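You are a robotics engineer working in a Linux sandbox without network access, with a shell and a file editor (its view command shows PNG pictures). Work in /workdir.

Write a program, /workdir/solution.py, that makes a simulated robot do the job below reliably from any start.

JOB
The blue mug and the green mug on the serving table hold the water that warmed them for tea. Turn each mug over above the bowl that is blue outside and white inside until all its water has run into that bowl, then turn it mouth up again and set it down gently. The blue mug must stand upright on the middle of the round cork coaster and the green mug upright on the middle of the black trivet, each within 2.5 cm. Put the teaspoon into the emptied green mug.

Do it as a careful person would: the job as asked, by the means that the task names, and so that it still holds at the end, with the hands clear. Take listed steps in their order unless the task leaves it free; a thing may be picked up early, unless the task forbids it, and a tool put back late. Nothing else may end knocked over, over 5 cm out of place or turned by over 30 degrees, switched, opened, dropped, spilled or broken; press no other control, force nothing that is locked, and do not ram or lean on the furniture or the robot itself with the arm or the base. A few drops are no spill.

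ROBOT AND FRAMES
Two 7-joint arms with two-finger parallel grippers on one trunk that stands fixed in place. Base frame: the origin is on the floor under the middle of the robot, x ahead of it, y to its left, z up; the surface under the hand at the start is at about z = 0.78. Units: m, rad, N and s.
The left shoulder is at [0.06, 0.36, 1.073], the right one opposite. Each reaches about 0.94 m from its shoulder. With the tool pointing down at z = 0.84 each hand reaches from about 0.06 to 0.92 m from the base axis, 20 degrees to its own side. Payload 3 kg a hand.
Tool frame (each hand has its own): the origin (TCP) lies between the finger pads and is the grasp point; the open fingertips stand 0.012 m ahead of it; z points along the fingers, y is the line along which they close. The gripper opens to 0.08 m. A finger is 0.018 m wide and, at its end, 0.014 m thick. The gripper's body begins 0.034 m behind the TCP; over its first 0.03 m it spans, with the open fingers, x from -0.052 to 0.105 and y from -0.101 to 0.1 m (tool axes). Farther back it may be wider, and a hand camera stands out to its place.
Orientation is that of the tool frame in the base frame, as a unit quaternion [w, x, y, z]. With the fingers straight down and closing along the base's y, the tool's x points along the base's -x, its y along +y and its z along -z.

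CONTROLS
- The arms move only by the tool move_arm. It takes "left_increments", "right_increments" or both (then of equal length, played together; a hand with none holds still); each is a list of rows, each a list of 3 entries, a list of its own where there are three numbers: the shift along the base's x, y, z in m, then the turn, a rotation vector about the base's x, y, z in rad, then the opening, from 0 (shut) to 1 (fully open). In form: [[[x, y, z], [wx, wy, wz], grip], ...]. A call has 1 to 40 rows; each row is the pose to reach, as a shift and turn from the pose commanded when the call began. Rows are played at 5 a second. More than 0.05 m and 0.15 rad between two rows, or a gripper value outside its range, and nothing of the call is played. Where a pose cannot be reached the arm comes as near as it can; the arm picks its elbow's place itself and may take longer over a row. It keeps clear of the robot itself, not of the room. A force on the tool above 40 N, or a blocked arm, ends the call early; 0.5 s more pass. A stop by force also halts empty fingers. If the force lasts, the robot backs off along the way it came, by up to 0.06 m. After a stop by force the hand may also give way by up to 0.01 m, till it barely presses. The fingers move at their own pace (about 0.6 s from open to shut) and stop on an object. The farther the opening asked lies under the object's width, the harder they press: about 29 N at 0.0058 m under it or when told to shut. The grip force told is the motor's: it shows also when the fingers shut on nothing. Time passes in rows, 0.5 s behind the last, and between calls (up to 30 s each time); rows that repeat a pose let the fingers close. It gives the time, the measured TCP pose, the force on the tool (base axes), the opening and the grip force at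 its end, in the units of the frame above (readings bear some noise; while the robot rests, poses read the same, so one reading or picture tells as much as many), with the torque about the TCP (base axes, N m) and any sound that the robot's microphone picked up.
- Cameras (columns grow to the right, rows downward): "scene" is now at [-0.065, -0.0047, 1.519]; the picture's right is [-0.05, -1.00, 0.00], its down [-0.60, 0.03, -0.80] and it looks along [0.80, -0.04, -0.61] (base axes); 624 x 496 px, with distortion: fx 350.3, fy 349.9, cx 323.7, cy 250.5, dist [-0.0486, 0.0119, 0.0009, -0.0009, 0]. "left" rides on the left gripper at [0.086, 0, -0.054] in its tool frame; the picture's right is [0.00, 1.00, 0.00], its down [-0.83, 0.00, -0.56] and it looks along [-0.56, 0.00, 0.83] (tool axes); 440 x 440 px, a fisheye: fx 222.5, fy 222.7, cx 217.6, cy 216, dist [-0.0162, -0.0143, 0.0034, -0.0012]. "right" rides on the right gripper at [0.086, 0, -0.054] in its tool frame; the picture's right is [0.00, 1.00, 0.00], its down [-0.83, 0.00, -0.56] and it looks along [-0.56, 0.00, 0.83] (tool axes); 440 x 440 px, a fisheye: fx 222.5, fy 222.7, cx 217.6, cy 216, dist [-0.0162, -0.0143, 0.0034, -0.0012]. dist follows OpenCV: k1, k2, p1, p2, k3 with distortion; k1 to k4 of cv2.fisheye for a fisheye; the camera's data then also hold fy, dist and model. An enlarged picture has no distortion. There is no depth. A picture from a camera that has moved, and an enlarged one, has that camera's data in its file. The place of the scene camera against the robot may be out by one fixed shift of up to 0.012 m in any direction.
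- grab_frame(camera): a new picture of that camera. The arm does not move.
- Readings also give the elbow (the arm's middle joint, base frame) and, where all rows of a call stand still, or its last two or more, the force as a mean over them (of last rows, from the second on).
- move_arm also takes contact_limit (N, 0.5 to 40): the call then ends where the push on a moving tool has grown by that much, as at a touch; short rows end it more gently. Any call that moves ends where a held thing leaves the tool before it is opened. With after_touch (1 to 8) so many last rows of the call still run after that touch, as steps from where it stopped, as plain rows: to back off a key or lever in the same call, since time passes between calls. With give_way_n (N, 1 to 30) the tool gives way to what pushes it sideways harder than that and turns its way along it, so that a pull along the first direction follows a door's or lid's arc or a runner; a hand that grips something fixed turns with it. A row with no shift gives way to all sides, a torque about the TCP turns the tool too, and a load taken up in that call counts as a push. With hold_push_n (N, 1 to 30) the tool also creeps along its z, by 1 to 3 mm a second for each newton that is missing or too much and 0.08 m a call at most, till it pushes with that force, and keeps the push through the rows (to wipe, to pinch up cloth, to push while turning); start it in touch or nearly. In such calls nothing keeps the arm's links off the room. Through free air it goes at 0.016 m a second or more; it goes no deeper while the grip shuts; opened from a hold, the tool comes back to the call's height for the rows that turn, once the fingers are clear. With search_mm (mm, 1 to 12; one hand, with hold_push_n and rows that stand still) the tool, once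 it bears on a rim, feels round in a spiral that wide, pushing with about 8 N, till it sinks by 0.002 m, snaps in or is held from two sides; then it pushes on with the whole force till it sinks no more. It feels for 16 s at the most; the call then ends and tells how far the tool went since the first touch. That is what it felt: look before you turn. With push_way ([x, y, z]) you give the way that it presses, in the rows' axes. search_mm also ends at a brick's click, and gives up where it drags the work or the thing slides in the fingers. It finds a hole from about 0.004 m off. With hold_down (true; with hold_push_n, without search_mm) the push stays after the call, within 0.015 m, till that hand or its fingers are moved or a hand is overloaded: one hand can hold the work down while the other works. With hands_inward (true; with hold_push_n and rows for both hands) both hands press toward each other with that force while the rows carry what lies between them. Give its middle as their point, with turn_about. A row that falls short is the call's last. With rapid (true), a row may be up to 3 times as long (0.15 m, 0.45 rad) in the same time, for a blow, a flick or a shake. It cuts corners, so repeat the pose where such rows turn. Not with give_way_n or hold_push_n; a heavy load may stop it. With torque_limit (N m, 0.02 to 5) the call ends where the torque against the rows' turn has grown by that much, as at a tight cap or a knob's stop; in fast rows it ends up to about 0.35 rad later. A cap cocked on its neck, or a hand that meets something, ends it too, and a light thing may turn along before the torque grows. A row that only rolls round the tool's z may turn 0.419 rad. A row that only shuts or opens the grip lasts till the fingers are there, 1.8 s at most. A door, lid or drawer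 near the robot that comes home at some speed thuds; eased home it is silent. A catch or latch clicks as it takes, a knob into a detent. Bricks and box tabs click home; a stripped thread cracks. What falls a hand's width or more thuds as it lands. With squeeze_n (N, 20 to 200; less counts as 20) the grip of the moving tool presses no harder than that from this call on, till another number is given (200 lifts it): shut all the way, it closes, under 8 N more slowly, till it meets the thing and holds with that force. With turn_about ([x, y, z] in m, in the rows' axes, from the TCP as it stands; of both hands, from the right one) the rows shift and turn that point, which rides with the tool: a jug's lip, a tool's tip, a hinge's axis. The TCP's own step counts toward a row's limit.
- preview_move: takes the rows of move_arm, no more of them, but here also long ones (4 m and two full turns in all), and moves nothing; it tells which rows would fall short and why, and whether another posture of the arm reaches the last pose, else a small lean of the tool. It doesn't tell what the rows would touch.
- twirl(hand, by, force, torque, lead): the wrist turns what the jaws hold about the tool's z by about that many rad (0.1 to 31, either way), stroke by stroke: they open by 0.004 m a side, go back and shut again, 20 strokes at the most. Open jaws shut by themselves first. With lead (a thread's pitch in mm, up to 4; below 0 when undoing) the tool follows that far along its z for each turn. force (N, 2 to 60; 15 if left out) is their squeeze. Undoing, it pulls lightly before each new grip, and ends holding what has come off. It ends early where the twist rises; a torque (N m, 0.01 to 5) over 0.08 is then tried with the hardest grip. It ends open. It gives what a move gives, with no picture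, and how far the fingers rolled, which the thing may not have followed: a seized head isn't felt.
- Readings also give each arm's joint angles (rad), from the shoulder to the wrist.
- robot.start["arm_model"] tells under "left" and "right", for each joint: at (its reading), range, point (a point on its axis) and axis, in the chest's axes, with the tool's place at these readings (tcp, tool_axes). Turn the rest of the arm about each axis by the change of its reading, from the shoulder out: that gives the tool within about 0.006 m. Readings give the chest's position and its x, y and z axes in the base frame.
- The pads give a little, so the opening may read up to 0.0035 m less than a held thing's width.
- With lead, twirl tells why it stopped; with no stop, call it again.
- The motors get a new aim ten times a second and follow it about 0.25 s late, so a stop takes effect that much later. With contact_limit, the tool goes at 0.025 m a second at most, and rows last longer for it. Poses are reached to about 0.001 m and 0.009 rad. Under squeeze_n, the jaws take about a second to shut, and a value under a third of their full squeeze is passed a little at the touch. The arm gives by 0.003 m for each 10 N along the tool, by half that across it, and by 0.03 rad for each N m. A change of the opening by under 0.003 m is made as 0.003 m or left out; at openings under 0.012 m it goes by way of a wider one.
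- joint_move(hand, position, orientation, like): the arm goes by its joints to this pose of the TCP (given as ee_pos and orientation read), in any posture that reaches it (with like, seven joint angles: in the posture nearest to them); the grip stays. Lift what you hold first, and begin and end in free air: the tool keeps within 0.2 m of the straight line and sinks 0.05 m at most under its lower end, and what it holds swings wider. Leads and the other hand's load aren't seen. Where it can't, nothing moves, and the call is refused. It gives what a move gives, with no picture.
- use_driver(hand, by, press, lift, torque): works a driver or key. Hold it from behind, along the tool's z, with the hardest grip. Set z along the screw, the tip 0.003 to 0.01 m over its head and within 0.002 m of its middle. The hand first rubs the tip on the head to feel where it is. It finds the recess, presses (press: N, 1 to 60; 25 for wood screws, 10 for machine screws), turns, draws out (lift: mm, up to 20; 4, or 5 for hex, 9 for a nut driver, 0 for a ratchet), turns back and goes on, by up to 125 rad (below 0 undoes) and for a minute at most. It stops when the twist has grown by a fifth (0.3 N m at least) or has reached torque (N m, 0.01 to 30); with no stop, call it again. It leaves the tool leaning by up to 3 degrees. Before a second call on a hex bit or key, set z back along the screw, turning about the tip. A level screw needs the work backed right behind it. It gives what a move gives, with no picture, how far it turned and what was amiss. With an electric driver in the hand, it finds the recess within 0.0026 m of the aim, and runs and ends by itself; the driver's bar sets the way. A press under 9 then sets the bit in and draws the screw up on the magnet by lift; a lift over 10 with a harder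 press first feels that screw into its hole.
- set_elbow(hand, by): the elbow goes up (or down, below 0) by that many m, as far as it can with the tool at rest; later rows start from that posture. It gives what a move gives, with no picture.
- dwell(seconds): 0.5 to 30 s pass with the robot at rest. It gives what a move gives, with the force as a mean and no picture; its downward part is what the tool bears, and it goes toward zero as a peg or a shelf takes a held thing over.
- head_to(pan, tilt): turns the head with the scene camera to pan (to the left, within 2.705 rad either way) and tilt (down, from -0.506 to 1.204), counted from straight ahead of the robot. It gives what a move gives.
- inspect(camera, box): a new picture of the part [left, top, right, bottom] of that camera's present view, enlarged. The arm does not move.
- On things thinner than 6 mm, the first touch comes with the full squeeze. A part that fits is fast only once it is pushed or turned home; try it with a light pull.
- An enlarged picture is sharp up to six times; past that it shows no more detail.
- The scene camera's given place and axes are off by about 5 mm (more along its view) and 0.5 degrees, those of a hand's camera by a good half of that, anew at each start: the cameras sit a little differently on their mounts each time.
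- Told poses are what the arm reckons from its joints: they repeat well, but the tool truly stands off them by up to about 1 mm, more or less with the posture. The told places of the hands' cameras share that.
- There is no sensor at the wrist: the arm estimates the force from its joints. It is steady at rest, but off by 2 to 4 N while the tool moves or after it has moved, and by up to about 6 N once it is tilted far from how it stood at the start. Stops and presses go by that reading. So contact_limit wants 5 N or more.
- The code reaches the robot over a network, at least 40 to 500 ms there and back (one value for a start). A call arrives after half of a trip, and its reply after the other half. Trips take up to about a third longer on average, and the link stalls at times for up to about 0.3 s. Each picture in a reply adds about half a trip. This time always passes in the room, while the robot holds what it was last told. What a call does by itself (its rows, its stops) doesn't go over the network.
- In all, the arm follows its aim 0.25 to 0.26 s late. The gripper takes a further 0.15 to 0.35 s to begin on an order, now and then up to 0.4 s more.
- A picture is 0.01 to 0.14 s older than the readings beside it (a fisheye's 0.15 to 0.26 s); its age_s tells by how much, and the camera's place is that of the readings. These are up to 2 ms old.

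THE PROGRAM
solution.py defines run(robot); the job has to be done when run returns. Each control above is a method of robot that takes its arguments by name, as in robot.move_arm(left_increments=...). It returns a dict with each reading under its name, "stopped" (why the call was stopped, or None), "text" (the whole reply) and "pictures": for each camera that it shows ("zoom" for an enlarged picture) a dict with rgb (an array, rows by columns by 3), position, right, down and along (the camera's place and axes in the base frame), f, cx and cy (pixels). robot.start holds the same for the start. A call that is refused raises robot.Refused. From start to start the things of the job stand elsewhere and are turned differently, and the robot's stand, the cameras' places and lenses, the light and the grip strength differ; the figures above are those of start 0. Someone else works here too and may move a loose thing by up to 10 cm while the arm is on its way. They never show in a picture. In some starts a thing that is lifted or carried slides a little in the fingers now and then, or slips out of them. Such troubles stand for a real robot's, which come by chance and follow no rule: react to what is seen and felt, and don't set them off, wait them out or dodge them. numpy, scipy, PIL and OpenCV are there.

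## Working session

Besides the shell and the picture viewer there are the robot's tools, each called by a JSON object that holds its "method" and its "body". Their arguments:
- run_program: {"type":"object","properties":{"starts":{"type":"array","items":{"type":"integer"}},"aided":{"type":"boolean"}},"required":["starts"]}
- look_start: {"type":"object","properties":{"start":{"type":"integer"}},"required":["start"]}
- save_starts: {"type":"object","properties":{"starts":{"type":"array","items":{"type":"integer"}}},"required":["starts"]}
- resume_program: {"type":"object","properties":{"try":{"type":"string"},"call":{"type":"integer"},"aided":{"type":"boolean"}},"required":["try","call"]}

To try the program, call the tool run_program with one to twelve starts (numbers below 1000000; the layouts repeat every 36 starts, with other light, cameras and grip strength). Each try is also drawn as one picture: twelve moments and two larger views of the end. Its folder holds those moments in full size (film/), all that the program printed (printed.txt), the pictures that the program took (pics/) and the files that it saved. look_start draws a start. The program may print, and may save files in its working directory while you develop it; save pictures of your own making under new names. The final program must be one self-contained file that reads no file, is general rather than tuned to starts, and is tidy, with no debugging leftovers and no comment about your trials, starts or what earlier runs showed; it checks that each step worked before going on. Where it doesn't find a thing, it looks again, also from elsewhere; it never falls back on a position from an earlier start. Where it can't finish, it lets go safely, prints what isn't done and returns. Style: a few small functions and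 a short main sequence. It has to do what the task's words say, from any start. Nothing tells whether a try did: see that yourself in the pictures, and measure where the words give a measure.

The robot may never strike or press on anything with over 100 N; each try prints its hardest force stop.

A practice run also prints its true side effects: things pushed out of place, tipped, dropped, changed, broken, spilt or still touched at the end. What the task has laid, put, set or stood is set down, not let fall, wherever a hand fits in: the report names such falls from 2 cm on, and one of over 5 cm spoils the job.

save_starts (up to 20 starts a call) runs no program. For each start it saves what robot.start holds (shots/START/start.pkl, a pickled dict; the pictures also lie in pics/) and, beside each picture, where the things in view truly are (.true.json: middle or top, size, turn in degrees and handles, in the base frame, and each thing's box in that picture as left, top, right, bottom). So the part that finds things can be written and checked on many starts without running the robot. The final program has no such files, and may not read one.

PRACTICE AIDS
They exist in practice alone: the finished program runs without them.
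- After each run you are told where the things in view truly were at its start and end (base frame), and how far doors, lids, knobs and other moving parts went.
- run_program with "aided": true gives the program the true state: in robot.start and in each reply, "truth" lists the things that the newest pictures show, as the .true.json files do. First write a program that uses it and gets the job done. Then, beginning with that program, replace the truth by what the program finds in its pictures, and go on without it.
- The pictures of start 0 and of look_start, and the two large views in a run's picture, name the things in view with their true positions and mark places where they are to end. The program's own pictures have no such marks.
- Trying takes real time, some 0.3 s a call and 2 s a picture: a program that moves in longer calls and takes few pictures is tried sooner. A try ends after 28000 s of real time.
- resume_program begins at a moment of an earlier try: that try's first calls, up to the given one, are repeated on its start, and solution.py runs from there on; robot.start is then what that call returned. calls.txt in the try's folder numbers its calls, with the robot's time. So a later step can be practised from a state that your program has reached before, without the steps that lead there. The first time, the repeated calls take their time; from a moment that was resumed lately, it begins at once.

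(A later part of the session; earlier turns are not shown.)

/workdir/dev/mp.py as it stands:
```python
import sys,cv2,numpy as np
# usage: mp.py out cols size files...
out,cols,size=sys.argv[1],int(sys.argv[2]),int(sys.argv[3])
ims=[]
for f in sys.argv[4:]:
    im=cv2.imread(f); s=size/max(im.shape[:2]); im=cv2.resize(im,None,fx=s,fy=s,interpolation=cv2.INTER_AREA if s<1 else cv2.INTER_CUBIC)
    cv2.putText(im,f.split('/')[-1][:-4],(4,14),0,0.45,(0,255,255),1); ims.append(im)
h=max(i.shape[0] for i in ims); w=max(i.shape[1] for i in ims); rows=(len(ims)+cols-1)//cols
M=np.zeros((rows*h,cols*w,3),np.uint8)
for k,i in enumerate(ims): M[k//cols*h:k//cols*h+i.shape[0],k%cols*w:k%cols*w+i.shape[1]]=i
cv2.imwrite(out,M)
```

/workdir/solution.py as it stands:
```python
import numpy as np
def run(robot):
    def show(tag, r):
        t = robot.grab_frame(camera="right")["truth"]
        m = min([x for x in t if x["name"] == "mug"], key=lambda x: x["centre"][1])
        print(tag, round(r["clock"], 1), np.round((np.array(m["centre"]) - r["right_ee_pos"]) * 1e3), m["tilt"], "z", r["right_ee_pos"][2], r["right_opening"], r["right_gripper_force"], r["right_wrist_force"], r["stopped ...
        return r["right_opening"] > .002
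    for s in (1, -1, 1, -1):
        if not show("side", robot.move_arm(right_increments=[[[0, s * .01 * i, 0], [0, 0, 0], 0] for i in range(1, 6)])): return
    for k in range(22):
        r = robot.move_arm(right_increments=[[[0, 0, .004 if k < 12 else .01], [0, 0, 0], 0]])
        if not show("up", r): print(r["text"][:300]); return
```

```bash
cd /workdir/dev && cat p4_job.py; cat dbg.py; cat build.sh; ls; ls ../runs
```

```text
# ---------------------------------------------------------------- the table

Load = namedtuple("Load", "name pose")  # a held thing and its pose in the tool frame


class Table:
    """Where the things stand as last seen, and what has been done with them."""

    def __init__(self, robot):
        self.robot, self.arms = robot, (Arm(robot, "left"), Arm(robot, "right"))
        self.poses, self.unseen = {}, {*THINGS}
        self.emptied, self.spoon_in_mug = set(), False

    def crockery(self, without=None):
        """What the hands must miss, as upright cylinders (x, y, radius, top); the table comes first."""
        rows = [(0, 0, 9, TABLE)]
        for name, pose in self.poses.items():
            if name in ROUND and name != without:
                rows.append((*pose[:2, 3], ROUND[name].radius + 0.002, pose[2, 3] + ROUND[name].height))
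                if name in MATS:
                    rows.append((*carry(pose, HANDLE)[0, :2], 0.015, pose[2, 3] + 0.085))
        return np.array(rows)

    def level(self, pose):
        """The height of what a mug there stands on."""
        mats = [mat for mat in MATS.values() if mat in self.poses and apart(pose, self.poses[mat]) < ROUND[mat].radius]
        return TABLE + max((ROUND[mat].height for mat in mats), default=0)

    def find(self, view, name, middle, reach):
        """The score and the pose of the best match for a thing."""
        if name == "teaspoon":
            return find_spoon(view, middle, reach)
        level = self.poses[name][2, 3] if name in self.poses else TABLE
        score, pose = find_round(view, ROUND[name], middle, reach, level)
        if name in MATS and abs(self.level(pose) - level) > 0.001:
            return find_round(view, ROUND[name], place(pose)[:2], 0.04, self.level(pose))
        return score, pose

    def overviews(self):
        """Views of the whole table: the head's, and after that each hand's from above."""
        self.robot.head_to(pan=0, tilt=0.72)
        whole = View(self.robot.grab_frame(camera="scene")["pictures"]["scene"])
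        boxes = whole.pixels(vector(0.76, (0.33, -0.03, -0.4), TABLE + 0.03))[:, None] + [[-100, -80], [100, 80]]
        yield [View(self.robot.inspect(camera="scene", box=[int(edge) for edge in box.flat])["pictures"]["zoom"])
               for box in boxes]
        for arm in self.arms:
            arm.swing(aim((0.6, 0.22 * arm.outward, HIGH), 0, 0.7), PARKED)
            view = arm.view()
            arm.park()
            yield [view]

    def survey(self):
        """Find all the things anew, with the arms out of the way."""
        missing, self.unseen = [*THINGS], {*THINGS}
        for arm in self.arms:
            arm.park()
        for views in self.overviews():
            for name in missing.copy():
                score, pose = max((self.find(view, name, *TABLE_TOP) for view in views), key=lambda match: match[0])
                if score > 0.38:
                    known = name in MATS and name in self.poses
                    self.poses[name] = upright(place(pose), heading(self.poses[name])) if known else pose
                    missing.remove(name)
            self.spoon_in_mug &= "teaspoon" in missing
            self.unseen = set(missing) - ({"teaspoon"} if self.spoon_in_mug else set())
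            if not self.unseen:
                break

    def need(self, *names):
        for name in self.unseen.intersection(names):
            raise Trouble(f"the {name} is nowhere to be seen")

    def look(self, view, name, handle=False):
        """Measure a thing in a hand camera's view; give how far off it was believed to be."""
        before = self.poses[name]
        score, pose = self.find(view, name, place(before)[:2], 0.14)
        if score < 0.3:
            raise Trouble(f"the {name} is not where it was")
        if name in MATS:
            pose = find_handle(view, ROUND[name], pose) if handle else upright(place(pose), heading(before))
        self.poses[name] = pose
        return strides(before, pose, 1, 12)

    def send_arm(self, name, goal, options, ranges):
        """Start an arm on the best of these paths to a thing; the arm nearer the goal has the first try."""
        for arm in sorted(self.arms, key=lambda arm: norm(arm.model.shoulder - place(self.poses[goal]))):
            with suppress(OutOfReach):
                return arm, arm.enter(partial(options, arm), ranges, self.crockery(without=name))
        raise OutOfReach(f"neither arm can take the {name} where it has to go")


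# ---------------------------------------------------------------- taking and laying down

def backed(tools, by):
    return tools @ frame((0, 0, -by))


def sighting(arm, tools, target, inward):
    """The tool's poses, shifted level so that its camera sees the target beside what it holds."""
    eye, ray = carry(tools, [CAMERA])[..., 0, :], tools[..., :3, :3] @ (-inward, -0.5 * arm.outward, 0.7)
    shift = target - eye - ray * (target[2] - eye[..., 2:]) / np.minimum(ray[..., 2:], -0.5)
    return frame(shift * (1, 1, 0)) @ tools


def look_past_load(arm):
    """The view of what lies around the held thing; it also shows how a mug sits in the fingers."""
    view, (name, held) = arm.view(), arm.load
    if name in MATS:
        arm.load = Load(name, find_held_mug(view, ROUND[name], arm.pose, held))
    view.hide(carry(arm.pose @ arm.load.pose, MUG_OUTLINE if name in MATS else SPOON_OUTLINE))
    return view


def pick_up(table, arm, name, grasp, widths):
    """Close in on a thing, measuring it anew at each halt, and take it."""
    for back, leeway in ((0.05, 0.05), (0.008, 0.012), (0, 0.008)):
        if table.look(arm.view(), name, handle=True) > leeway:
            raise Trouble(f"the {name} is not where the hand was going")
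        arm.move([backed(table.poses[name] @ grasp, back)], 0.6 if back else 0.1, touch=None if back else 6)
    arm.fingers(0)
    if not widths[0] < arm.read("opening") < widths[1]:
        raise Trouble(f"the fingers missed the {name}")
    arm.load = Load(name, inv(grasp))
    arm.move([raised(arm.pose, 0.02)], 0.25)


def let_go(arm):
    arm.load = None
    arm.fingers(OPEN)
    arm.move([backed(arm.pose, 0.06)], 0.5, strict=False)


def lay_down(table, arm, goal, strict=True):
    """Bring the held thing over its goal, lower it gently till it touches, and let go."""
    table.poses[arm.load.name] = goal
    tool = goal @ inv(arm.load.pose)
    arm.move([raised(tool, max(place(arm.pose)[2] - place(tool)[2], 0.02)), raised(tool, 0.02)], 0.7, strict=strict)
    if strict:
        look_past_load(arm)
    tool = goal @ inv(arm.load.pose)
    arm.move([raised(tool, 0.01)], 0.3, strict=strict)
    if not arm.move([raised(tool, -0.02)], 0.07, touch=5, strict=strict) and strict:
        raise Trouble(f"the {arm.load.name} found nothing to stand on")
    let_go(arm)


def free_hands(table):
    """After a mishap: put back whatever is still held, and draw the hands away."""
    for arm in table.arms:
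        with suppress(Trouble, table.robot.Refused):
            if arm.load:
                lay_down(table, arm, table.poses[arm.load.name], strict=False)
        if arm.grip < OPEN or place(arm.pose)[2] < CLEAR + 0.05:
            let_go(arm)


# ---------------------------------------------------------------- the mugs

# The ways of pouring: heading, its change, how late the tool levels out, its roll and which way,
# the mug's tilt in the end, and how far the lip stays short of the bowl's middle.
POURS = ((-1, 1), (-0.6, 0.6), (1, 3), (2.75, np.pi), (-0.3, 1), (2.3, 2.7), (0, 0.03))
TURNS = ((-1.2, 1.2),)


def handle_grasp(dip):
    """The tool's pose on the bend of the handle, in the mug's frame."""
    return aim(vector(-0.05 - 0.0155 * np.cos(dip), 0, 0.059 + 0.0155 * np.sin(dip)), 0, dip)


def pour_paths(table, arm, held, *manner):
    """Paths that roll a held mug over with its lowest lip above the bowl, and their costs."""
    start, swing, delay, roll, sense, turned, short = np.asarray(manner)[..., None]
    bowl = table.poses["bowl"]
    done, way = np.linspace(0, 1, 15), arm.bearing(bowl)
    level = np.arctan2(-held[..., 2, 2], held[..., 0, 2])[..., None]
    dip = level + (np.pi - turned - 2 * level) * done ** delay
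    tools = aim((0, 0, 0), way + start + swing * done, dip, np.copysign(roll, sense * arm.outward) * done)
    mugs = tools @ held[..., None, :, :]
    axis = mugs[..., :3, 2]
    down = axis * axis[..., 2:] - (0, 0, 1)
    down[..., 0, :] = down[..., 1, :] * (1, 1, 0)
    down /= norm(down, axis=-1, keepdims=True)
    heel = place(mugs) + MUG_RADIUS * down
    lip = heel + MUG_HEIGHT * axis
    hand = (carry(tools, HAND[:, :3])[..., 2] - HAND[:, 3]).min(-1) + 0.01
    rise = CLEAR - np.min([lip[..., 2], heel[..., 2], hand], 0)
    shift = place(bowl) - short[..., None] * vector(np.cos(way), np.sin(way), 0) - 0.01 * down[..., 5:6, :] - lip
    shift[..., 2] = rise
    fall = (lip[..., 2] + rise - CLEAR)[..., 6:10].max(-1)
    beyond = np.maximum((place(mugs) + shift)[..., 0].max(-1) + MUG_RADIUS - place(bowl)[0] - 0.08, 0)
    return frame(shift) @ tools, 3 * (fall + beyond + short[..., 0]) - 0.15 * turned[..., 0]


def mat_spot(table, arm, name, turn):
    """The mug's pose on the middle of its mat, with the handle that far from pointing at the arm."""
    top = raised(table.poses[MATS[name]], ROUND[MATS[name]].height)
    return upright(place(top), arm.bearing(top) + turn)


def stand_paths(table, arm, name, held, turn):
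    """Paths that sight a mug's mat and stand the mug on it, and their costs."""
    middle = place(mat_spot(table, arm, name, 0))
    tool = mat_spot(table, arm, name, turn) @ inv(held)
    above = raised(tool, CLEAR + 0.01 - middle[2])
    return join(sighting(arm, above, middle, 0.7), above, tool, backed(tool, 0.06)), 0.1 * np.abs(turn)


def take_mug(table, name):
    """Take a mug by its handle, with an arm and in a posture that also suit what comes next."""
    full, mug = name not in table.emptied, table.poses[name]

    def options(arm, dip, *manner):
        tool, held = mug @ handle_grasp(dip), inv(handle_grasp(dip))
        onward, cost = pour_paths(table, arm, held, *manner) if full else stand_paths(table, arm, name, held, *manner)
        survey = mug @ aim((-0.11, 0, 0.29), 0, 0.6) @ frame(-CAMERA)
        path = join(survey, backed(tool, 0.05), tool, raised(tool, 0.11), onward[..., 0, :, :])
        return chain(path, onward), cost + 0.3 * np.abs(dip - 0.6)

    arm, (dip, *manner) = table.send_arm(name, MATS[name], options, ((0.45, 1.2), *(POURS if full else TURNS)))
    pick_up(table, arm, name, handle_grasp(dip), (0.008, 0.02))
    look_past_load(arm)
    arm.move([raised(arm.pose, 0.09)], 0.5)
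    look_past_load(arm)
    return arm, manner


def pour(table, arm, manner):
    """Turn the held mug over above the bowl, and back. It is sighted past the half-tilted mug."""
    name = arm.load.name

    def options(*manner):
        return pour_paths(table, arm, arm.load.pose, *manner)

    arm.move(options(*manner)[0][:1], 0.7)
    manner = arm.choose(options, POURS, table.crockery(without=name))
    for _ in range(5):
        path = options(*manner)[0]
        arm.move(path[:3], 0.6)
        planned = arm.pose @ arm.load.pose
        off = table.look(look_past_load(arm), "bowl") + strides(planned, arm.pose @ arm.load.pose, 1, 12)
        if off < 0.02:
            break
        arm.move(path[1::-1], 0.6)
        manner = arm.choose(options, POURS, table.crockery(without=name))
    else:
        raise Trouble("the bowl does not stay in place")
    path = options(*manner)[0]
    try:
        arm.move(path[2:], 0.5)
        arm.reading = arm.robot.dwell(seconds=2)
        turned = arm.pose
    finally:
        arm.move(path[strides(arm.pose, path, 1, 1).argmin()::-1], strict=False)
    look_past_load(arm)
    if tilt(turned @ arm.load.pose) < 2:
        raise Trouble(f"the {name} was not turned over far enough")
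    table.emptied.add(name)


def set_down(table, arm):
    """Stand the held mug on the middle of its mat."""
    name = arm.load.name

    def options(turn):
        return stand_paths(table, arm, name, arm.load.pose, turn)

    for _ in range(3):
        turn, = arm.choose(options, TURNS, table.crockery(without=name))
        arm.move(options(turn)[0][:1])
        if table.look(look_past_load(arm), MATS[name]) < 0.04:
            return lay_down(table, arm, mat_spot(table, arm, name, turn))
    raise Trouble(f"the {MATS[name]} does not stay in place")


def serve(table, name):
    table.need(name, MATS[name], "bowl")
    arm, manner = take_mug(table, name)
    if name not in table.emptied:
        pour(table, arm, manner)
    set_down(table, arm)


def is_served(table, name):
    seen = table.unseen.isdisjoint((name, MATS[name]))
    return name in table.emptied and seen and apart(table.poses[name], table.poses[MATS[name]]) < 0.017


# ---------------------------------------------------------------- the teaspoon

END_GRASPS = ((-0.048, -0.042), (0.8, 1.7))  # where along the spoon, and the tool's dip toward the scoop
ANY_GRASPS = ((-0.045, 0.012), (0.8, 2.3))
INSERTIONS = ((-4, 4), (-0.3, 0.3))  # the way the spoon's back faces, and its lean


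def spoon_grasp(along, dip, flip):
    """The tool's pose on the spoon's handle, its fingertips just off the table, in the spoon's frame."""
    height = 0.001 + 0.012 * np.sin(dip) + 0.009 * np.abs(np.cos(dip))
    return aim(vector(along, 0, height), 0, dip, np.pi * (flip > 0))


def insert_paths(table, arm, held, way, lean):
    """Paths that sight the green mug and lower a held spoon to its floor, scoop first, and their costs."""
    mug = place(table.poses["green mug"])
    tip = upright(mug, way) @ frame(vector(0.03 * lean, 0, MUG_FLOOR), vector(0, np.pi / 2 - lean, 0))
    tool = tip @ frame(-SPOON_TIP) @ inv(held)
    flat = upright(mug + (0, 0, 0.2), way) @ inv(held)
    path = join(sighting(arm, flat, mug + (0, 0, MUG_HEIGHT), 0.35), raised(tool, 0.12), tool, backed(tool, 0.06))
    return path, 0.3 * np.abs(np.abs(lean) - 0.25)


def take_spoon(table, goal, grasps, onward, ranges):
    """Take the spoon by its handle, with an arm and in a posture that also suit the onward paths."""

    def options(arm, along, dip, flip, *manner):
        grasp = spoon_grasp(along, dip, flip)
        tool = table.poses["teaspoon"] @ grasp
        paths, cost = onward(arm, inv(grasp), *manner)
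        beyond = np.maximum(carry(tool, HAND[:10, :3])[..., 0].max(-1) - 0.82, 0)
        path = join(backed(tool, 0.13), tool, raised(tool, 0.15))
        return chain(path, paths), cost + 0.15 * np.abs(np.cos(dip)) + along + 4 * beyond

    arm, values = table.send_arm("teaspoon", goal, options, (*grasps, (-1, 1), *ranges))
    pick_up(table, arm, "teaspoon", spoon_grasp(*values[:3]), (0.002, 0.016))
    arm.move([raised(arm.pose, 0.13)], 0.6)
    return arm, values[3:]


def lay_spoon_ready(table):
    """Lay the spoon on a free spot from which the arm on the green mug's side can take it there."""
    mug = table.poses["green mug"]
    side = np.sign(place(mug)[1])

    def spot(x, y, way):
        return upright(vector(place(table.poses["trivet"])[0] + x, side * y, TABLE), -side * way)

    def options(arm, held, x, y, way):
        tool = spot(x, y, way) @ inv(held)
        gap = clearance(carry(spot(x, y, way), SPOON_OUTLINE), 0, table.crockery()[1:])
        return join(raised(tool, 0.15), tool, backed(tool, 0.06)), 30 * np.maximum(0.04 - gap, 0) - y + 0.1 * np.abs(way - 0.9)

    arm, manner = take_spoon(table, "teaspoon", ANY_GRASPS, options, ((-0.02, 0.05), (-0.1, 0.1), (0.3, 1.7)))
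    lay_down(table, arm, spot(*manner))


def put_spoon(table):
    """Lower the spoon into the green mug, and let go once it stands there."""
    table.need("teaspoon", "green mug")
    if "green mug" not in table.emptied:
        raise Trouble("the green mug is not empty yet")
    try:
        arm, _ = take_spoon(table, "green mug", END_GRASPS, partial(insert_paths, table), INSERTIONS)
    except OutOfReach:
        return lay_spoon_ready(table)

    def options(*manner):
        return insert_paths(table, arm, arm.load.pose, *manner)

    for _ in range(3):
        manner = arm.choose(options, INSERTIONS, table.crockery())
        arm.move(options(*manner)[0][:1])
        if table.look(look_past_load(arm), "green mug") < 0.04:
            break
    else:
        raise Trouble("the green mug does not stay in place")
    _, above, tool, _ = options(*manner)[0]
    arm.move([above])
    look_past_load(arm)
    arm.move([raised(tool, -0.004)], 0.2, touch=5)
    if place(arm.pose)[2] > place(tool)[2] + 0.025:
        arm.move([above], 0.5)
        raise Trouble("the teaspoon met something on its way into the mug")
    look_past_load(arm)
    let_go(arm)
    table.spoon_in_mug = True


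# ---------------------------------------------------------------- the job

def open_steps(table):
    """What is still to be done, in order."""
    steps = {f"empty the {name} and stand it on the {mat}": partial(serve, name=name)
             for name, mat in MATS.items() if not is_served(table, name)}
    if not table.spoon_in_mug:
        steps["put the teaspoon into the green mug"] = put_spoon
    return steps


def attempt(table, task, step):
    try:
        step(table)
    except (Trouble, table.robot.Refused) as trouble:
        print(f"Trying to {task}: {trouble}.")
        free_hands(table)


def run(robot):
    table, tries = Table(robot), Counter()
    while True:
        attempt(table, "find the things", Table.survey)
        steps = open_steps(table)
        task = next((task for task in steps if tries[task] < TRIES), None)
        if task is None:
            break
        tries[task] += 1
        attempt(table, task, steps[task])
    print("Not done: " + "; ".join(steps) + "." if steps else "Done.")


# ---- dev only
import pickle as _pk, traceback as _tb, time as _time
np.set_printoptions(precision=3, suppress=True, linewidth=220)
_D = {"truth": [], "n": 0, "log": [], "f": open("dbg.txt", "w")}


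def _p(*a):
    print(*a, file=_D["f"], flush=True)


class _Spy:
    def __init__(s, robot):
        s._r, s.start, s.Refused = robot, robot.start, robot.Refused

    def __getattr__(s, name):
        def call(**kw):
            _D["n"] += 1
            try:
                r = getattr(s._r, name)(**kw)
            except s.Refused as e:
                _p("   REFUSED", name, e)
                raise
            if r.get("truth"):
                _D["truth"] = r["truth"]
            side = kw.get("hand") or ("left" if "left_increments" in kw else "right" if "right_increments" in kw else None)
            if side:
                _p(f"   #{_D['n']} {r['clock']:.0f}s {name[:5]} {side[0]} {len(kw.get(side + '_increments', []))}", np.array(r[side + "_ee_pos"]),
                   np.round(r[side + "_joint angles"], 2), "F", np.array(r[side + "_wrist_force"]), "op", r[side + "_opening"], r[side + "_gripper_force"],
                   "STOP " + str(r["stopped"]) if r["stopped"] else "", [l for l in r["text"].split("\n") if "sound" in l.lower() or "heard" in l.lower()] or "")
            for cam, pic in r.get("pictures", {}).items():
                _D["pic"] = (cam, {k: v for k, v in pic.items()})
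            return r
        return call


def _tpose(t):
    y = np.radians(t.get("yaw", 0))
    c = np.array(t["centre"])
    if t["name"] == "mug":
        c = c - 0.018 * np.array([np.cos(y), np.sin(y), 0])
    return c


def _true(name, at):
    ts = [t for t in _D["truth"] if t["name"].split()[-1] == name.split()[-1] and "centre" in t]
    if not ts:
        return ""
    t = min(ts, key=lambda t: norm(_tpose(t)[:2] - at[:2]))
    return f"err {((at - _tpose(t)) * 1e3).round(1)} yaw {t.get('yaw')} tilt {t.get('tilt')} z {t.get('foot_top_z')}"


_find, _search, _run, _look, _past, _survey, _print = Table.find, search, run, Table.look, look_past_load, Table.survey, print


def _find2(self, view, name, middle, reach):
    score, pose = _find(self, view, name, middle, reach)
    if reach == 0.14 or score > 0.3:
        _p(f" #{_D['n']} find {name} {score:.2f}", place(pose), f"h {np.degrees(heading(pose)):.0f}", _true(name, place(pose)))
    return score, pose


def look_past_load(arm):
    before = arm.load
    try:
        return _past(arm)
    finally:
        name, new = arm.load
        thing = arm.pose @ new
        mid = carry(thing, [(0, 0, 0.0475 if name in MATS else 0.007)])[0]
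        _p(f" #{_D['n']} held {name}", place(new) * 1e3, f"dip {np.degrees(np.arctan2(-new[2, 2], new[0, 2])):.1f} tilt {np.degrees(tilt(thing)):.0f} h {np.degrees(heading(thing)):.0f}", _true(name, mid))
        _D["log"].append((_D["n"], "held", name, arm.pose, before.pose, new, _D["truth"], _D["pic"]))


def search(rate, ranges):
    v = _search(rate, ranges)
    r, c = rate(v[:, None])
    _p(f" plan room {r[0]:.2f} cost {np.ravel(c)[0]:.2f}", v[7:] if len(v) > 8 else v)
    return v


def _look2(self, view, name, *a, **k):
    off = _look(self, view, name, *a, **k)
    _p(f"  look {name} off {off * 1e3:.1f} heading {np.degrees(heading(self.poses[name])):.1f}")
    return off


def _survey2(self):
    _survey(self)
    _p("SURVEY unseen", self.unseen, [f"{n} {apart(self.poses[n], self.poses[m]) * 1e3:.0f}" for n, m in MATS.items() if n in self.poses and m in self.poses])


def print(*a, **k):
    if not k:
        _print("PRINT", *a, file=_D["f"])
    _print(*a, **k)


Table.find, Table.look, Table.survey = _find2, _look2, _survey2


def run(robot):
    try:
        _run(_Spy(robot))
    except Exception:
        _tb.print_exc()
    _pk.dump(_D["log"], open("log.pkl", "wb"))
#!/bin/sh
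cd /workdir/dev
cat p1_geo.py p2_vision.py p3_arm.py p4_job.py > ../solution.py
if [ "$1" = dbg ]; then cat dbg.py >> ../solution.py; fi
python3 -m py_compile ../solution.py; rm -rf ../__pycache__
build.sh
c1.py
dbg.py
e1.py
e2.py
e3.py
e4.py
e5.py
ed.py
k1.py
k2.py
k3.py
k4.py
k5.py
kin.py
layouts.pkl
lib0.py
m0.png
m1.png
m2.png
m3.png
mont.py
mp.py
o1
o2
p1_geo.py
p2_vision.py
p3_arm.py
p4_job.py
p4_old.py
r2.py
rect.py
s2.py
sh.py
sim.py
simall.sh
t1.py
t2.py
t5.py
truth.py
v.png
vis.py
vt.py
003_start0
004_start0
005_start0
005_start5
006_start0
007_start0
008_start0
009_start0
010_start0
010_start15
010_start8
011_start0
011_start8
012_start1
012_start2
012_start24
012_start3
013_start1
013_start2
014_start1
014_start2
015_start1
015_start2
016_start2
017_start2
```

```bash
cd /workdir/dev && cat sim.py simall.sh vt.py t5.py sh.py ed.py; nproc; ls ../runs/012_start2 ../runs/012_start2/pics | head -40; ls ../shots | wc -l
```

```text
"""kinematic-only fake robot for planner tests"""
import sys,time,pickle,types
src=''.join(open('/workdir/dev/'+f).read() for f in ['p1_geo.py','p2_vision.py','p3_arm.py','p4_job.py'])
exec(compile(src,'solution','exec'))
from truth import start
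np.set_printoptions(precision=2,suppress=True,linewidth=220)
L=pickle.load(open('/workdir/dev/layouts.pkl','rb'))
class Fake:
    class Refused(Exception): pass
    def __init__(s,st):
        s.start=st; s.M={k:Model(st,k) for k in('left','right')}; s.q={k:np.array(st[k+'_joint angles']) for k in s.M}; s.g={k:1 for k in s.M}; s.rows=0; s.minm=9
    def rep(s):
        r={'stopped':None,'pictures':{}}
        for k,M in s.M.items():
            P=M.forward(s.q[k][None])[0][0]
            r[k+'_ee_pos']=place(P); r[k+'_orientation']=np.roll(Rotation.from_matrix(P[:3,:3]).as_quat(),1); r[k+'_joint angles']=s.q[k]; r[k+'_opening']=max(0.0138,s.g[k]*.08)
        return r
    def move_arm(s,**kw):
        for k,M in s.M.items():
            if k+'_increments' in kw:
                P=M.forward(s.q[k][None])[0][0]; rows=kw[k+'_increments']; assert len(rows)<=40
                for d,w,g in rows:
                    G=frame(turn=w)@P; G[:3,3]=place(P)+d; s.g[k]=g; s.rows+=1
                    for _ in range(4): s.q[k]=np.clip(M.toward(s.q[k][None],G[None])[0],M.low,M.high)
                    s.minm=min(s.minm,np.minimum(s.q[k]-M.low,M.high-s.q[k]).min())
        return s.rep()
    def joint_move(s,hand,position,orientation,like):
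        G=frame(position,Rotation.from_quat(np.roll(orientation,-1)).as_rotvec()); q=np.array(like)[None]+np.random.normal(0,.03,7)
        for _ in range(20): q=s.M[hand].toward(q,G[None])
        s.q[hand]=q[0]; return s.rep()
    def dwell(s,seconds): return s.rep()
log=[]
_search=search
def search(rate,ranges):
    v=_search(rate,ranges); r,c=rate(v[:,None]); log.append(f'{r[0]:.2f}')
    if len(v)==16: log.append(f'a{np.degrees(v[8]):.0f}')
    if len(v)==14: log.append(f'lay{v[8:]}')
    if len(v)==13: log.append(f'd{np.degrees(v[9]):.0f}{"f" if v[10]>0 else ""}')
    return v
Arm.view=lambda s:None
look_past_load=lambda arm:None
Table.look=lambda s,view,name,handle=0:0.0
def _survey(T):
    for a in T.arms: a.park()
    T.unseen=set()
Table.survey=_survey
_move=Arm.move
def _mv(s,path,speed=1.0,touch=None,strict=True):
    if touch and speed==0.07: path=[raised(path[0],.02)]
    _move(s,path,speed,None,strict); return bool(touch)
Arm.move=_mv
_enter=Arm.enter
def _en(s,*a):
    log.append(s.side[0].upper())
    try: return _enter(s,*a)
    except OutOfReach: log.append('x'); raise
Arm.enter=_en
_init=Table.__init__
def _in(T,R):
    _init(T,R); s=R.layout
    for n in ROUND: T.poses[n]=upright((*s[n],TABLE))
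    T.poses['teaspoon']=upright((*s['spoon'][0],TABLE),np.radians(s['spoon'][1]))
Table.__init__=_in
_print=print
print=lambda *a,**k:log.append('<'+a[0][-30:]+'>')
if __name__=='__main__':
  for s in (map(int,sys.argv[1:]) if len(sys.argv)>1 else range(36)):
    R=Fake(start(s%36)); R.layout=dict(L[s%36]); t0=time.time(); log.clear()
    if s>=36:
        g=np.random.default_rng(s); n=['blue mug','green mug','bowl','coaster','trivet','spoon'][g.integers(6)]
        for _ in range(100):
            a=g.uniform(0,7); d=g.uniform(.05,.1)*np.array([np.cos(a),np.sin(a)])
            at=np.array(R.layout[n][0] if n=='spoon' else R.layout[n])+d
            rad=lambda k: .06 if k=='spoon' else ROUND[k].radius+.01
            if at[0]>.6 and all(norm(at-np.array(v[0] if k=='spoon' else v))>rad(k)+rad(n) for k,v in R.layout.items() if k!=n): break
        R.layout[n]=(at,R.layout[n][1]+g.uniform(-30,30)) if n=='spoon' else at
        log.append(f'{n}{d}')
    run(R)
    _print(s,' '.join(log),f'min {R.minm:.2f} rows {R.rows} {time.time()-t0:.0f}s',flush=True)
export OMP_NUM_THREADS=1 OPENBLAS_NUM_THREADS=1; cd /workdir/dev; (python3 sim.py $(seq 0 17) > o1 2>&1 &  python3 sim.py $(seq 18 35) > o2 2>&1; wait); cat o1 o2
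import sys,pickle,glob,os
exec(compile(''.join(open('/workdir/dev/'+f).read() for f in ['p1_geo.py','p2_vision.py','p3_arm.py','p4_job.py']),'solution','exec'))
from rect import load
np.set_printoptions(precision=3,suppress=True,linewidth=200)
def overlay(c,curves,scale=3,box=None):
    v=View(c); im=cv2.resize(c['rgb'][:,:,::-1],None,fx=scale,fy=scale,interpolation=cv2.INTER_CUBIC)
    for pts,col in curves:
        for p in (v.pixels(pts)+.5)*scale-.5: cv2.circle(im,(int(round(p[0])),int(round(p[1]))),1,col,-1)
    if box: im=im[box[1]*scale:box[3]*scale,box[0]*scale:box[2]*scale]
    return im
exec(open('vt.py').read())
for r,k,m,mug0 in (('012_start24',3,(.74,.414),(.965,.35)),('012_start1',4,(.664,.145),(.757,.277)),('012_start2',3,(.652,.197),(.8,.176))):
    fs=sorted(glob.glob(f'../runs/{r}/pics/*zoom.png'))
    for f,mm in ((fs[k],m),(fs[0],mug0)):
        v=View(load(f[:-4])); th=ROUND['coaster']
        s,at=spot_round(v,th,mm,.03,TABLE); top,share=fit_edge(v,th,lambda x,y:frame(at+(x,y,0)))
        print(r,f'{s:.2f} {share:.2f}',at,place(top),find_round(v,ROUND['blue mug'],mm,.03,TABLE+.006)[1][:2,3])
    v=View(load(fs[k+1 if k==4 else k+2][:-4]))
for r,k,m in (('012_start1',8,(.659,-.545)),('012_start2',8,(.67,-.53))):
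    v=View(load(sorted(glob.glob(f'../runs/{r}/pics/*zoom.png'))[k][:-4])); v0=View(load(sorted(glob.glob(f'../runs/{r}/pics/*zoom.png'))[2][:-4]))
    print(r,[ (round(float(s),2),place(p)) for s,p in (find_round(v0,ROUND['trivet'],m,.03,TABLE),find_round(v,ROUND['trivet'],m,.03,TABLE),find_round(v,ROUND['green mug'],m,.03,TABLE+.018))])
import sys,re
# usage: sh.py run from to  (compact log)
L=open(f'/workdir/runs/{sys.argv[1]}/dbg.txt').read().split('\n'); a,b=int(sys.argv[2]),int(sys.argv[3]); n=0
for l in L:
    m=re.search(r'#(\d+)',l)
    if m: n=int(m.group(1))
    if a<=n<=b:
        if len(sys.argv)<5: l=re.sub(r'\] \[[^\]]*\] F',r'] F',l)
        print(re.sub(r' +',' ',l)[:210])
class Ed:
    def __init__(s,f): s.f='/workdir/dev/'+f; s.p=open(s.f).read()
    def rep(s,a,b):
        assert s.p.count(a)==1,(s.p.count(a),a)
        s.p=s.p.replace(a,b); return s
    def between(s,a,b,new):
        i=s.p.index(a); j=s.p.index(b,i) if b else len(s.p); s.p=s.p[:i]+new+s.p[j:]; return s
    def save(s): open(s.f,'w').write(s.p)
2
../runs/012_start2:
calls.txt
dbg.txt
film
film.png
log.pkl
pics
printed.txt
solution.py

../runs/012_start2/pics:
000_left.json
000_left.png
000_right.json
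000_right.png
000_scene.json
000_scene.png
005_scene.json
005_scene.png
006_zoom.json
006_zoom.png
007_zoom.json
007_zoom.png
008_zoom.json
008_zoom.png
012_left.json
012_left.png
014_left.json
014_left.png
017_left.json
017_left.png
022_left.json
022_left.png
024_left.json
024_left.png
029_left.json
029_left.png
037_left.json
037_left.png
039_left.json
36
```

```bash
cd /workdir && grep -h "find .* mug" runs/01[2-7]*/dbg.txt | head -80 | cut -c1-130; ls shots/0 shots/0/pics; python3 dev/mp.py dev/v.png 3 440 shots/0/pics/*left.png shots/1/pics/*left.png runs/012_start2/pics/017_left.png
```

```text
 #7 find blue mug 0.97 [0.763 0.277 0.78 ] h 0 err [  6.3   4.4 -47. ] yaw 180.0 tilt 0 z [0.78, 0.875]
 #7 find blue mug 0.51 [0.763 0.277 0.78 ] h 0 err [  6.5   4.1 -47. ] yaw 180.0 tilt 0 z [0.78, 0.875]
 #7 find green mug 1.00 [ 0.614 -0.184  0.78 ] h 0 err [ -2.6   2.6 -47. ] yaw 180.0 tilt 0 z [0.78, 0.875]
 #7 find green mug 1.00 [ 0.614 -0.184  0.78 ] h 0 err [ -2.6   2.6 -47. ] yaw 180.0 tilt 0 z [0.78, 0.875]
 #10 find blue mug 0.92 [0.755 0.272 0.78 ] h 0 err [ -2.1  -0.7 -47. ] yaw 180.0 tilt 0 z [0.78, 0.875]
 #12 find blue mug 0.96 [0.757 0.273 0.78 ] h 0 err [  0.2  -0.4 -47. ] yaw 180.0 tilt 0 z [0.78, 0.875]
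 #14 find blue mug 0.95 [0.756 0.273 0.78 ] h 0 err [ -0.7  -0.1 -47. ] yaw 180.0 tilt 0 z [0.78, 0.875]
 #46 find blue mug 0.98 [0.664 0.147 0.786] h 0 err [  3.4   3.9 -47. ] yaw 170.0 tilt 0 z [0.786, 0.881]
 #46 find blue mug 0.98 [0.664 0.147 0.786] h 0 err [  3.6   3.9 -47. ] yaw 170.0 tilt 0 z [0.786, 0.881]
 #46 find green mug 1.00 [ 0.614 -0.184  0.78 ] h 0 err [ -2.7   2.6 -47. ] yaw 180.0 tilt 0 z [0.78, 0.875]
 #46 find green mug 1.00 [ 0.614 -0.184  0.78 ] h 0 err [ -2.6   2.6 -47. ] yaw 180.0 tilt 0 z [0.78, 0.875]
 #49 find green mug 1.00 [ 0.617 -0.187  0.78 ] h 0 err [  0.4  -0.2 -47. ] yaw 180.0 tilt 0 z [0.78, 0.875]
 #51 find green mug 1.00 [ 0.62  -0.189  0.78 ] h 0 err [  2.8  -1.6 -47. ] yaw 180.0 tilt 0 z [0.78, 0.875]
 #53 find green mug 0.92 [ 0.619 -0.188  0.78 ] h 0 err [  1.7  -1.3 -47. ] yaw 180.0 tilt 0 z [0.78, 0.875]
 #83 find blue mug 0.98 [0.664 0.147 0.786] h 0 err [  3.4   4.  -47. ] yaw 170.0 tilt 0 z [0.786, 0.881]
 #83 find blue mug 0.98 [0.664 0.147 0.786] h 0 err [  3.7   3.9 -47. ] yaw 170.0 tilt 0 z [0.786, 0.881]
 #83 find green mug 1.00 [ 0.646 -0.541  0.798] h 0 err [ -8.    2.7 -47. ] yaw 155.0 tilt 0 z [0.798, 0.893]
 #99 find blue mug 0.98 [0.664 0.147 0.786] h 0 err [  3.4   4.  -47. ] yaw 170.0 tilt 0 z [0.786, 0.881]
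 #99 find blue mug 0.98 [0.664 0.147 0.786] h 0 err [  3.7   3.9 -47. ] yaw 170.0 tilt 0 z [0.786, 0.881]
 #99 find green mug 1.00 [ 0.646 -0.541  0.798] h 0 err [ -8.    2.7 -47. ] yaw 155.0 tilt 0 z [0.798, 0.893]
 #115 find blue mug 0.98 [0.664 0.147 0.786] h 0 err [  3.4   3.9 -47. ] yaw 170.0 tilt 0 z [0.786, 0.881]
 #115 find blue mug 0.98 [0.664 0.147 0.786] h 0 err [  3.7   3.9 -47. ] yaw 170.0 tilt 0 z [0.786, 0.881]
 #115 find green mug 1.00 [ 0.646 -0.541  0.798] h 0 err [ -8.    2.7 -47. ] yaw 155.0 tilt 0 z [0.798, 0.893]
 #131 find blue mug 0.98 [0.664 0.147 0.786] h 0 err [  3.4   4.  -47. ] yaw 170.0 tilt 0 z [0.786, 0.881]
 #131 find blue mug 0.98 [0.664 0.147 0.786] h 0 err [  3.7   3.9 -47. ] yaw 170.0 tilt 0 z [0.786, 0.881]
 #131 find green mug 1.00 [ 0.646 -0.541  0.798] h 0 err [ -8.    2.7 -47. ] yaw 155.0 tilt 0 z [0.798, 0.893]
 #147 find blue mug 0.98 [0.664 0.147 0.786] h 0 err [  3.4   3.9 -47. ] yaw 170.0 tilt 0 z [0.786, 0.881]
 #147 find blue mug 0.98 [0.664 0.147 0.786] h 0 err [  3.7   3.9 -47. ] yaw 170.0 tilt 0 z [0.786, 0.881]
 #147 find green mug 1.00 [ 0.646 -0.541  0.798] h 0 err [ -8.    2.7 -47. ] yaw 155.0 tilt 0 z [0.798, 0.893]
 #163 find blue mug 0.98 [0.664 0.147 0.786] h 0 err [  3.4   4.  -47. ] yaw 170.0 tilt 0 z [0.786, 0.881]
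 #163 find blue mug 0.98 [0.664 0.147 0.786] h 0 err [  3.7   3.9 -47. ] yaw 170.0 tilt 0 z [0.786, 0.881]
 #163 find green mug 1.00 [ 0.646 -0.541  0.798] h 0 err [ -8.    2.7 -47. ] yaw 155.0 tilt 0 z [0.798, 0.893]
 #179 find blue mug 0.98 [0.664 0.147 0.786] h 0 err [  3.3   3.9 -47. ] yaw 170.0 tilt 0 z [0.786, 0.881]
 #179 find blue mug 0.98 [0.664 0.147 0.786] h 0 err [  3.7   3.9 -47. ] yaw 170.0 tilt 0 z [0.786, 0.881]
 #179 find green mug 1.00 [ 0.646 -0.541  0.798] h 0 err [ -8.    2.7 -47. ] yaw 155.0 tilt 0 z [0.798, 0.893]
 #7 find blue mug 0.96 [0.804 0.176 0.78 ] h 0 err [ -2.    0.4 -47. ] yaw 180.0 tilt 0 z [0.78, 0.875]
 #7 find blue mug 0.96 [0.804 0.176 0.78 ] h 0 err [ -2.2   0.4 -47. ] yaw 180.0 tilt 0 z [0.78, 0.875]
 #7 find green mug 1.00 [ 0.682 -0.281  0.78 ] h 0 err [ -0.8  -4.7 -47. ] yaw 180.0 tilt 0 z [0.78, 0.875]
 #7 find green mug 1.00 [ 0.682 -0.281  0.78 ] h 0 err [ -0.6  -4.8 -47. ] yaw 180.0 tilt 0 z [0.78, 0.875]
 #10 find blue mug 0.93 [0.809 0.179 0.78 ] h 0 err [  2.8   3.1 -47. ] yaw 180.0 tilt 0 z [0.78, 0.875]
 #12 find blue mug 0.98 [0.807 0.179 0.78 ] h 0 err [  1.2   2.5 -47. ] yaw 180.0 tilt 0 z [0.78, 0.875]
 #14 find blue mug 0.88 [0.806 0.179 0.78 ] h 0 err [  0.3   3.5 -47. ] yaw 180.0 tilt 0 z [0.78, 0.875]
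 #43 find blue mug 0.95 [0.659 0.198 0.786] h 0 err [ -3.9   0.1 -47. ] yaw -178.0 tilt 0 z [0.786, 0.881]
 #43 find blue mug 0.95 [0.659 0.198 0.786] h 0 err [ -4.   0. -47.] yaw -178.0 tilt 0 z [0.786, 0.881]
 #43 find green mug 1.00 [ 0.682 -0.281  0.78 ] h 0 err [ -0.9  -4.6 -47. ] yaw 180.0 tilt 0 z [0.78, 0.875]
 #43 find green mug 1.00 [ 0.682 -0.281  0.78 ] h 0 err [ -0.6  -4.8 -47. ] yaw 180.0 tilt 0 z [0.78, 0.875]
 #46 find green mug 1.00 [ 0.681 -0.276  0.78 ] h 0 err [ -1.7   0.5 -47. ] yaw 180.0 tilt 0 z [0.78, 0.875]
 #48 find green mug 1.00 [ 0.681 -0.276  0.78 ] h 0 err [ -2.1  -0.1 -47. ] yaw 180.0 tilt 0 z [0.78, 0.875]
 #50 find green mug 0.74 [ 0.682 -0.276  0.78 ] h 0 err [ -1.1   0.1 -47. ] yaw 180.0 tilt 0 z [0.78, 0.875]
 #83 find blue mug 0.95 [0.659 0.198 0.786] h 0 err [ -4.   0. -47.] yaw -178.0 tilt 0 z [0.786, 0.881]
 #83 find blue mug 0.95 [0.659 0.198 0.786] h 0 err [ -3.9   0.1 -47. ] yaw -178.0 tilt 0 z [0.786, 0.881]
 #83 find green mug 1.00 [ 0.679 -0.527  0.798] h 0 err [  1.2  -7.3 -47. ] yaw 158.0 tilt 0 z [0.798, 0.893]
 #97 find blue mug 0.95 [0.659 0.198 0.786] h 0 err [ -4.    0.1 -47. ] yaw -178.0 tilt 0 z [0.786, 0.881]
 #97 find blue mug 0.95 [0.659 0.198 0.786] h 0 err [ -3.9   0.1 -47. ] yaw -178.0 tilt 0 z [0.786, 0.881]
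 #97 find green mug 1.00 [ 0.679 -0.527  0.798] h 0 err [  1.2  -7.3 -47. ] yaw 158.0 tilt 0 z [0.798, 0.893]
 #111 find blue mug 0.95 [0.659 0.198 0.786] h 0 err [ -3.8   0.1 -47. ] yaw -178.0 tilt 0 z [0.786, 0.881]
 #111 find blue mug 0.96 [0.659 0.198 0.786] h 0 err [ -3.9   0.1 -47. ] yaw -178.0 tilt 0 z [0.786, 0.881]
 #111 find green mug 1.00 [ 0.679 -0.527  0.798] h 0 err [  1.2  -7.2 -47. ] yaw 158.0 tilt 0 z [0.798, 0.893]
 #125 find blue mug 0.95 [0.659 0.198 0.786] h 0 err [ -3.8   0.1 -47. ] yaw -178.0 tilt 0 z [0.786, 0.881]
 #125 find blue mug 0.96 [0.659 0.198 0.786] h 0 err [ -3.9   0.1 -47. ] yaw -178.0 tilt 0 z [0.786, 0.881]
 #125 find green mug 1.00 [ 0.679 -0.527  0.798] h 0 err [  1.2  -7.3 -47. ] yaw 158.0 tilt 0 z [0.798, 0.893]
 #139 find blue mug 0.95 [0.659 0.198 0.786] h 0 err [ -3.8   0.1 -47. ] yaw -178.0 tilt 0 z [0.786, 0.881]
 #139 find blue mug 0.95 [0.659 0.198 0.786] h 0 err [ -3.9   0.1 -47. ] yaw -178.0 tilt 0 z [0.786, 0.881]
 #139 find green mug 1.00 [ 0.679 -0.527  0.798] h 0 err [  1.2  -7.3 -47. ] yaw 158.0 tilt 0 z [0.798, 0.893]
 #153 find blue mug 0.95 [0.659 0.198 0.786] h 0 err [ -3.8   0.1 -47. ] yaw -178.0 tilt 0 z [0.786, 0.881]
 #153 find blue mug 0.96 [0.659 0.198 0.786] h 0 err [ -3.9   0.1 -47. ] yaw -178.0 tilt 0 z [0.786, 0.881]
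 #153 find green mug 1.00 [ 0.679 -0.527  0.798] h 0 err [  1.2  -7.2 -47. ] yaw 158.0 tilt 0 z [0.798, 0.893]
 #167 find blue mug 0.95 [0.659 0.198 0.786] h 0 err [ -3.9   0.1 -47. ] yaw -178.0 tilt 0 z [0.786, 0.881]
 #167 find blue mug 0.95 [0.659 0.198 0.786] h 0 err [ -3.9   0.1 -47. ] yaw -178.0 tilt 0 z [0.786, 0.881]
 #167 find green mug 1.00 [ 0.679 -0.527  0.798] h 0 err [  1.1  -7.2 -47. ] yaw 158.0 tilt 0 z [0.798, 0.893]
 #7 find blue mug 0.81 [0.965 0.35  0.78 ] h 0 err [ -8.5   8.1 -47. ] yaw 180.0 tilt 0 z [0.78, 0.875]
 #7 find green mug 0.90 [ 0.785 -0.145  0.78 ] h 0 err [ -8.4  10.6 -47. ] yaw 180.0 tilt 0 z [0.78, 0.875]
 #7 find green mug 0.90 [ 0.785 -0.145  0.78 ] h 0 err [ -8.4  10.5 -47. ] yaw 180.0 tilt 0 z [0.78, 0.875]
 #10 find blue mug 0.92 [0.975 0.341 0.78 ] h 0 err [  1.1  -0.6 -47. ] yaw 180.0 tilt 0 z [0.78, 0.875]
 #12 find blue mug 0.83 [0.975 0.341 0.78 ] h 0 err [  0.6  -1.1 -47. ] yaw 180.0 tilt 0 z [0.78, 0.875]
 #14 find blue mug 0.73 [0.975 0.341 0.78 ] h 0 err [  0.9  -1.3 -47. ] yaw 180.0 tilt 0 z [0.78, 0.875]
 #45 find blue mug 0.72 [0.743 0.415 0.786] h 0 err [ -6.2   8.7 -47. ] yaw -160.0 tilt 0 z [0.786, 0.881]
 #45 find green mug 0.90 [ 0.785 -0.145  0.78 ] h 0 err [ -8.4  10.7 -47. ] yaw 180.0 tilt 0 z [0.78, 0.875]
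 #45 find green mug 0.90 [ 0.785 -0.145  0.78 ] h 0 err [ -8.4  10.6 -47. ] yaw 180.0 tilt 0 z [0.78, 0.875]
 #56 find blue mug 0.72 [0.743 0.415 0.786] h 0 err [ -6.2   8.7 -47. ] yaw -160.0 tilt 0 z [0.786, 0.881]
shots/0:
pics
start.pkl

shots/0/pics:
000_left.json
000_left.png
000_left.true.json
000_right.json
000_right.png
000_right.true.json
000_scene.json
000_scene.png
000_scene.true.json
```

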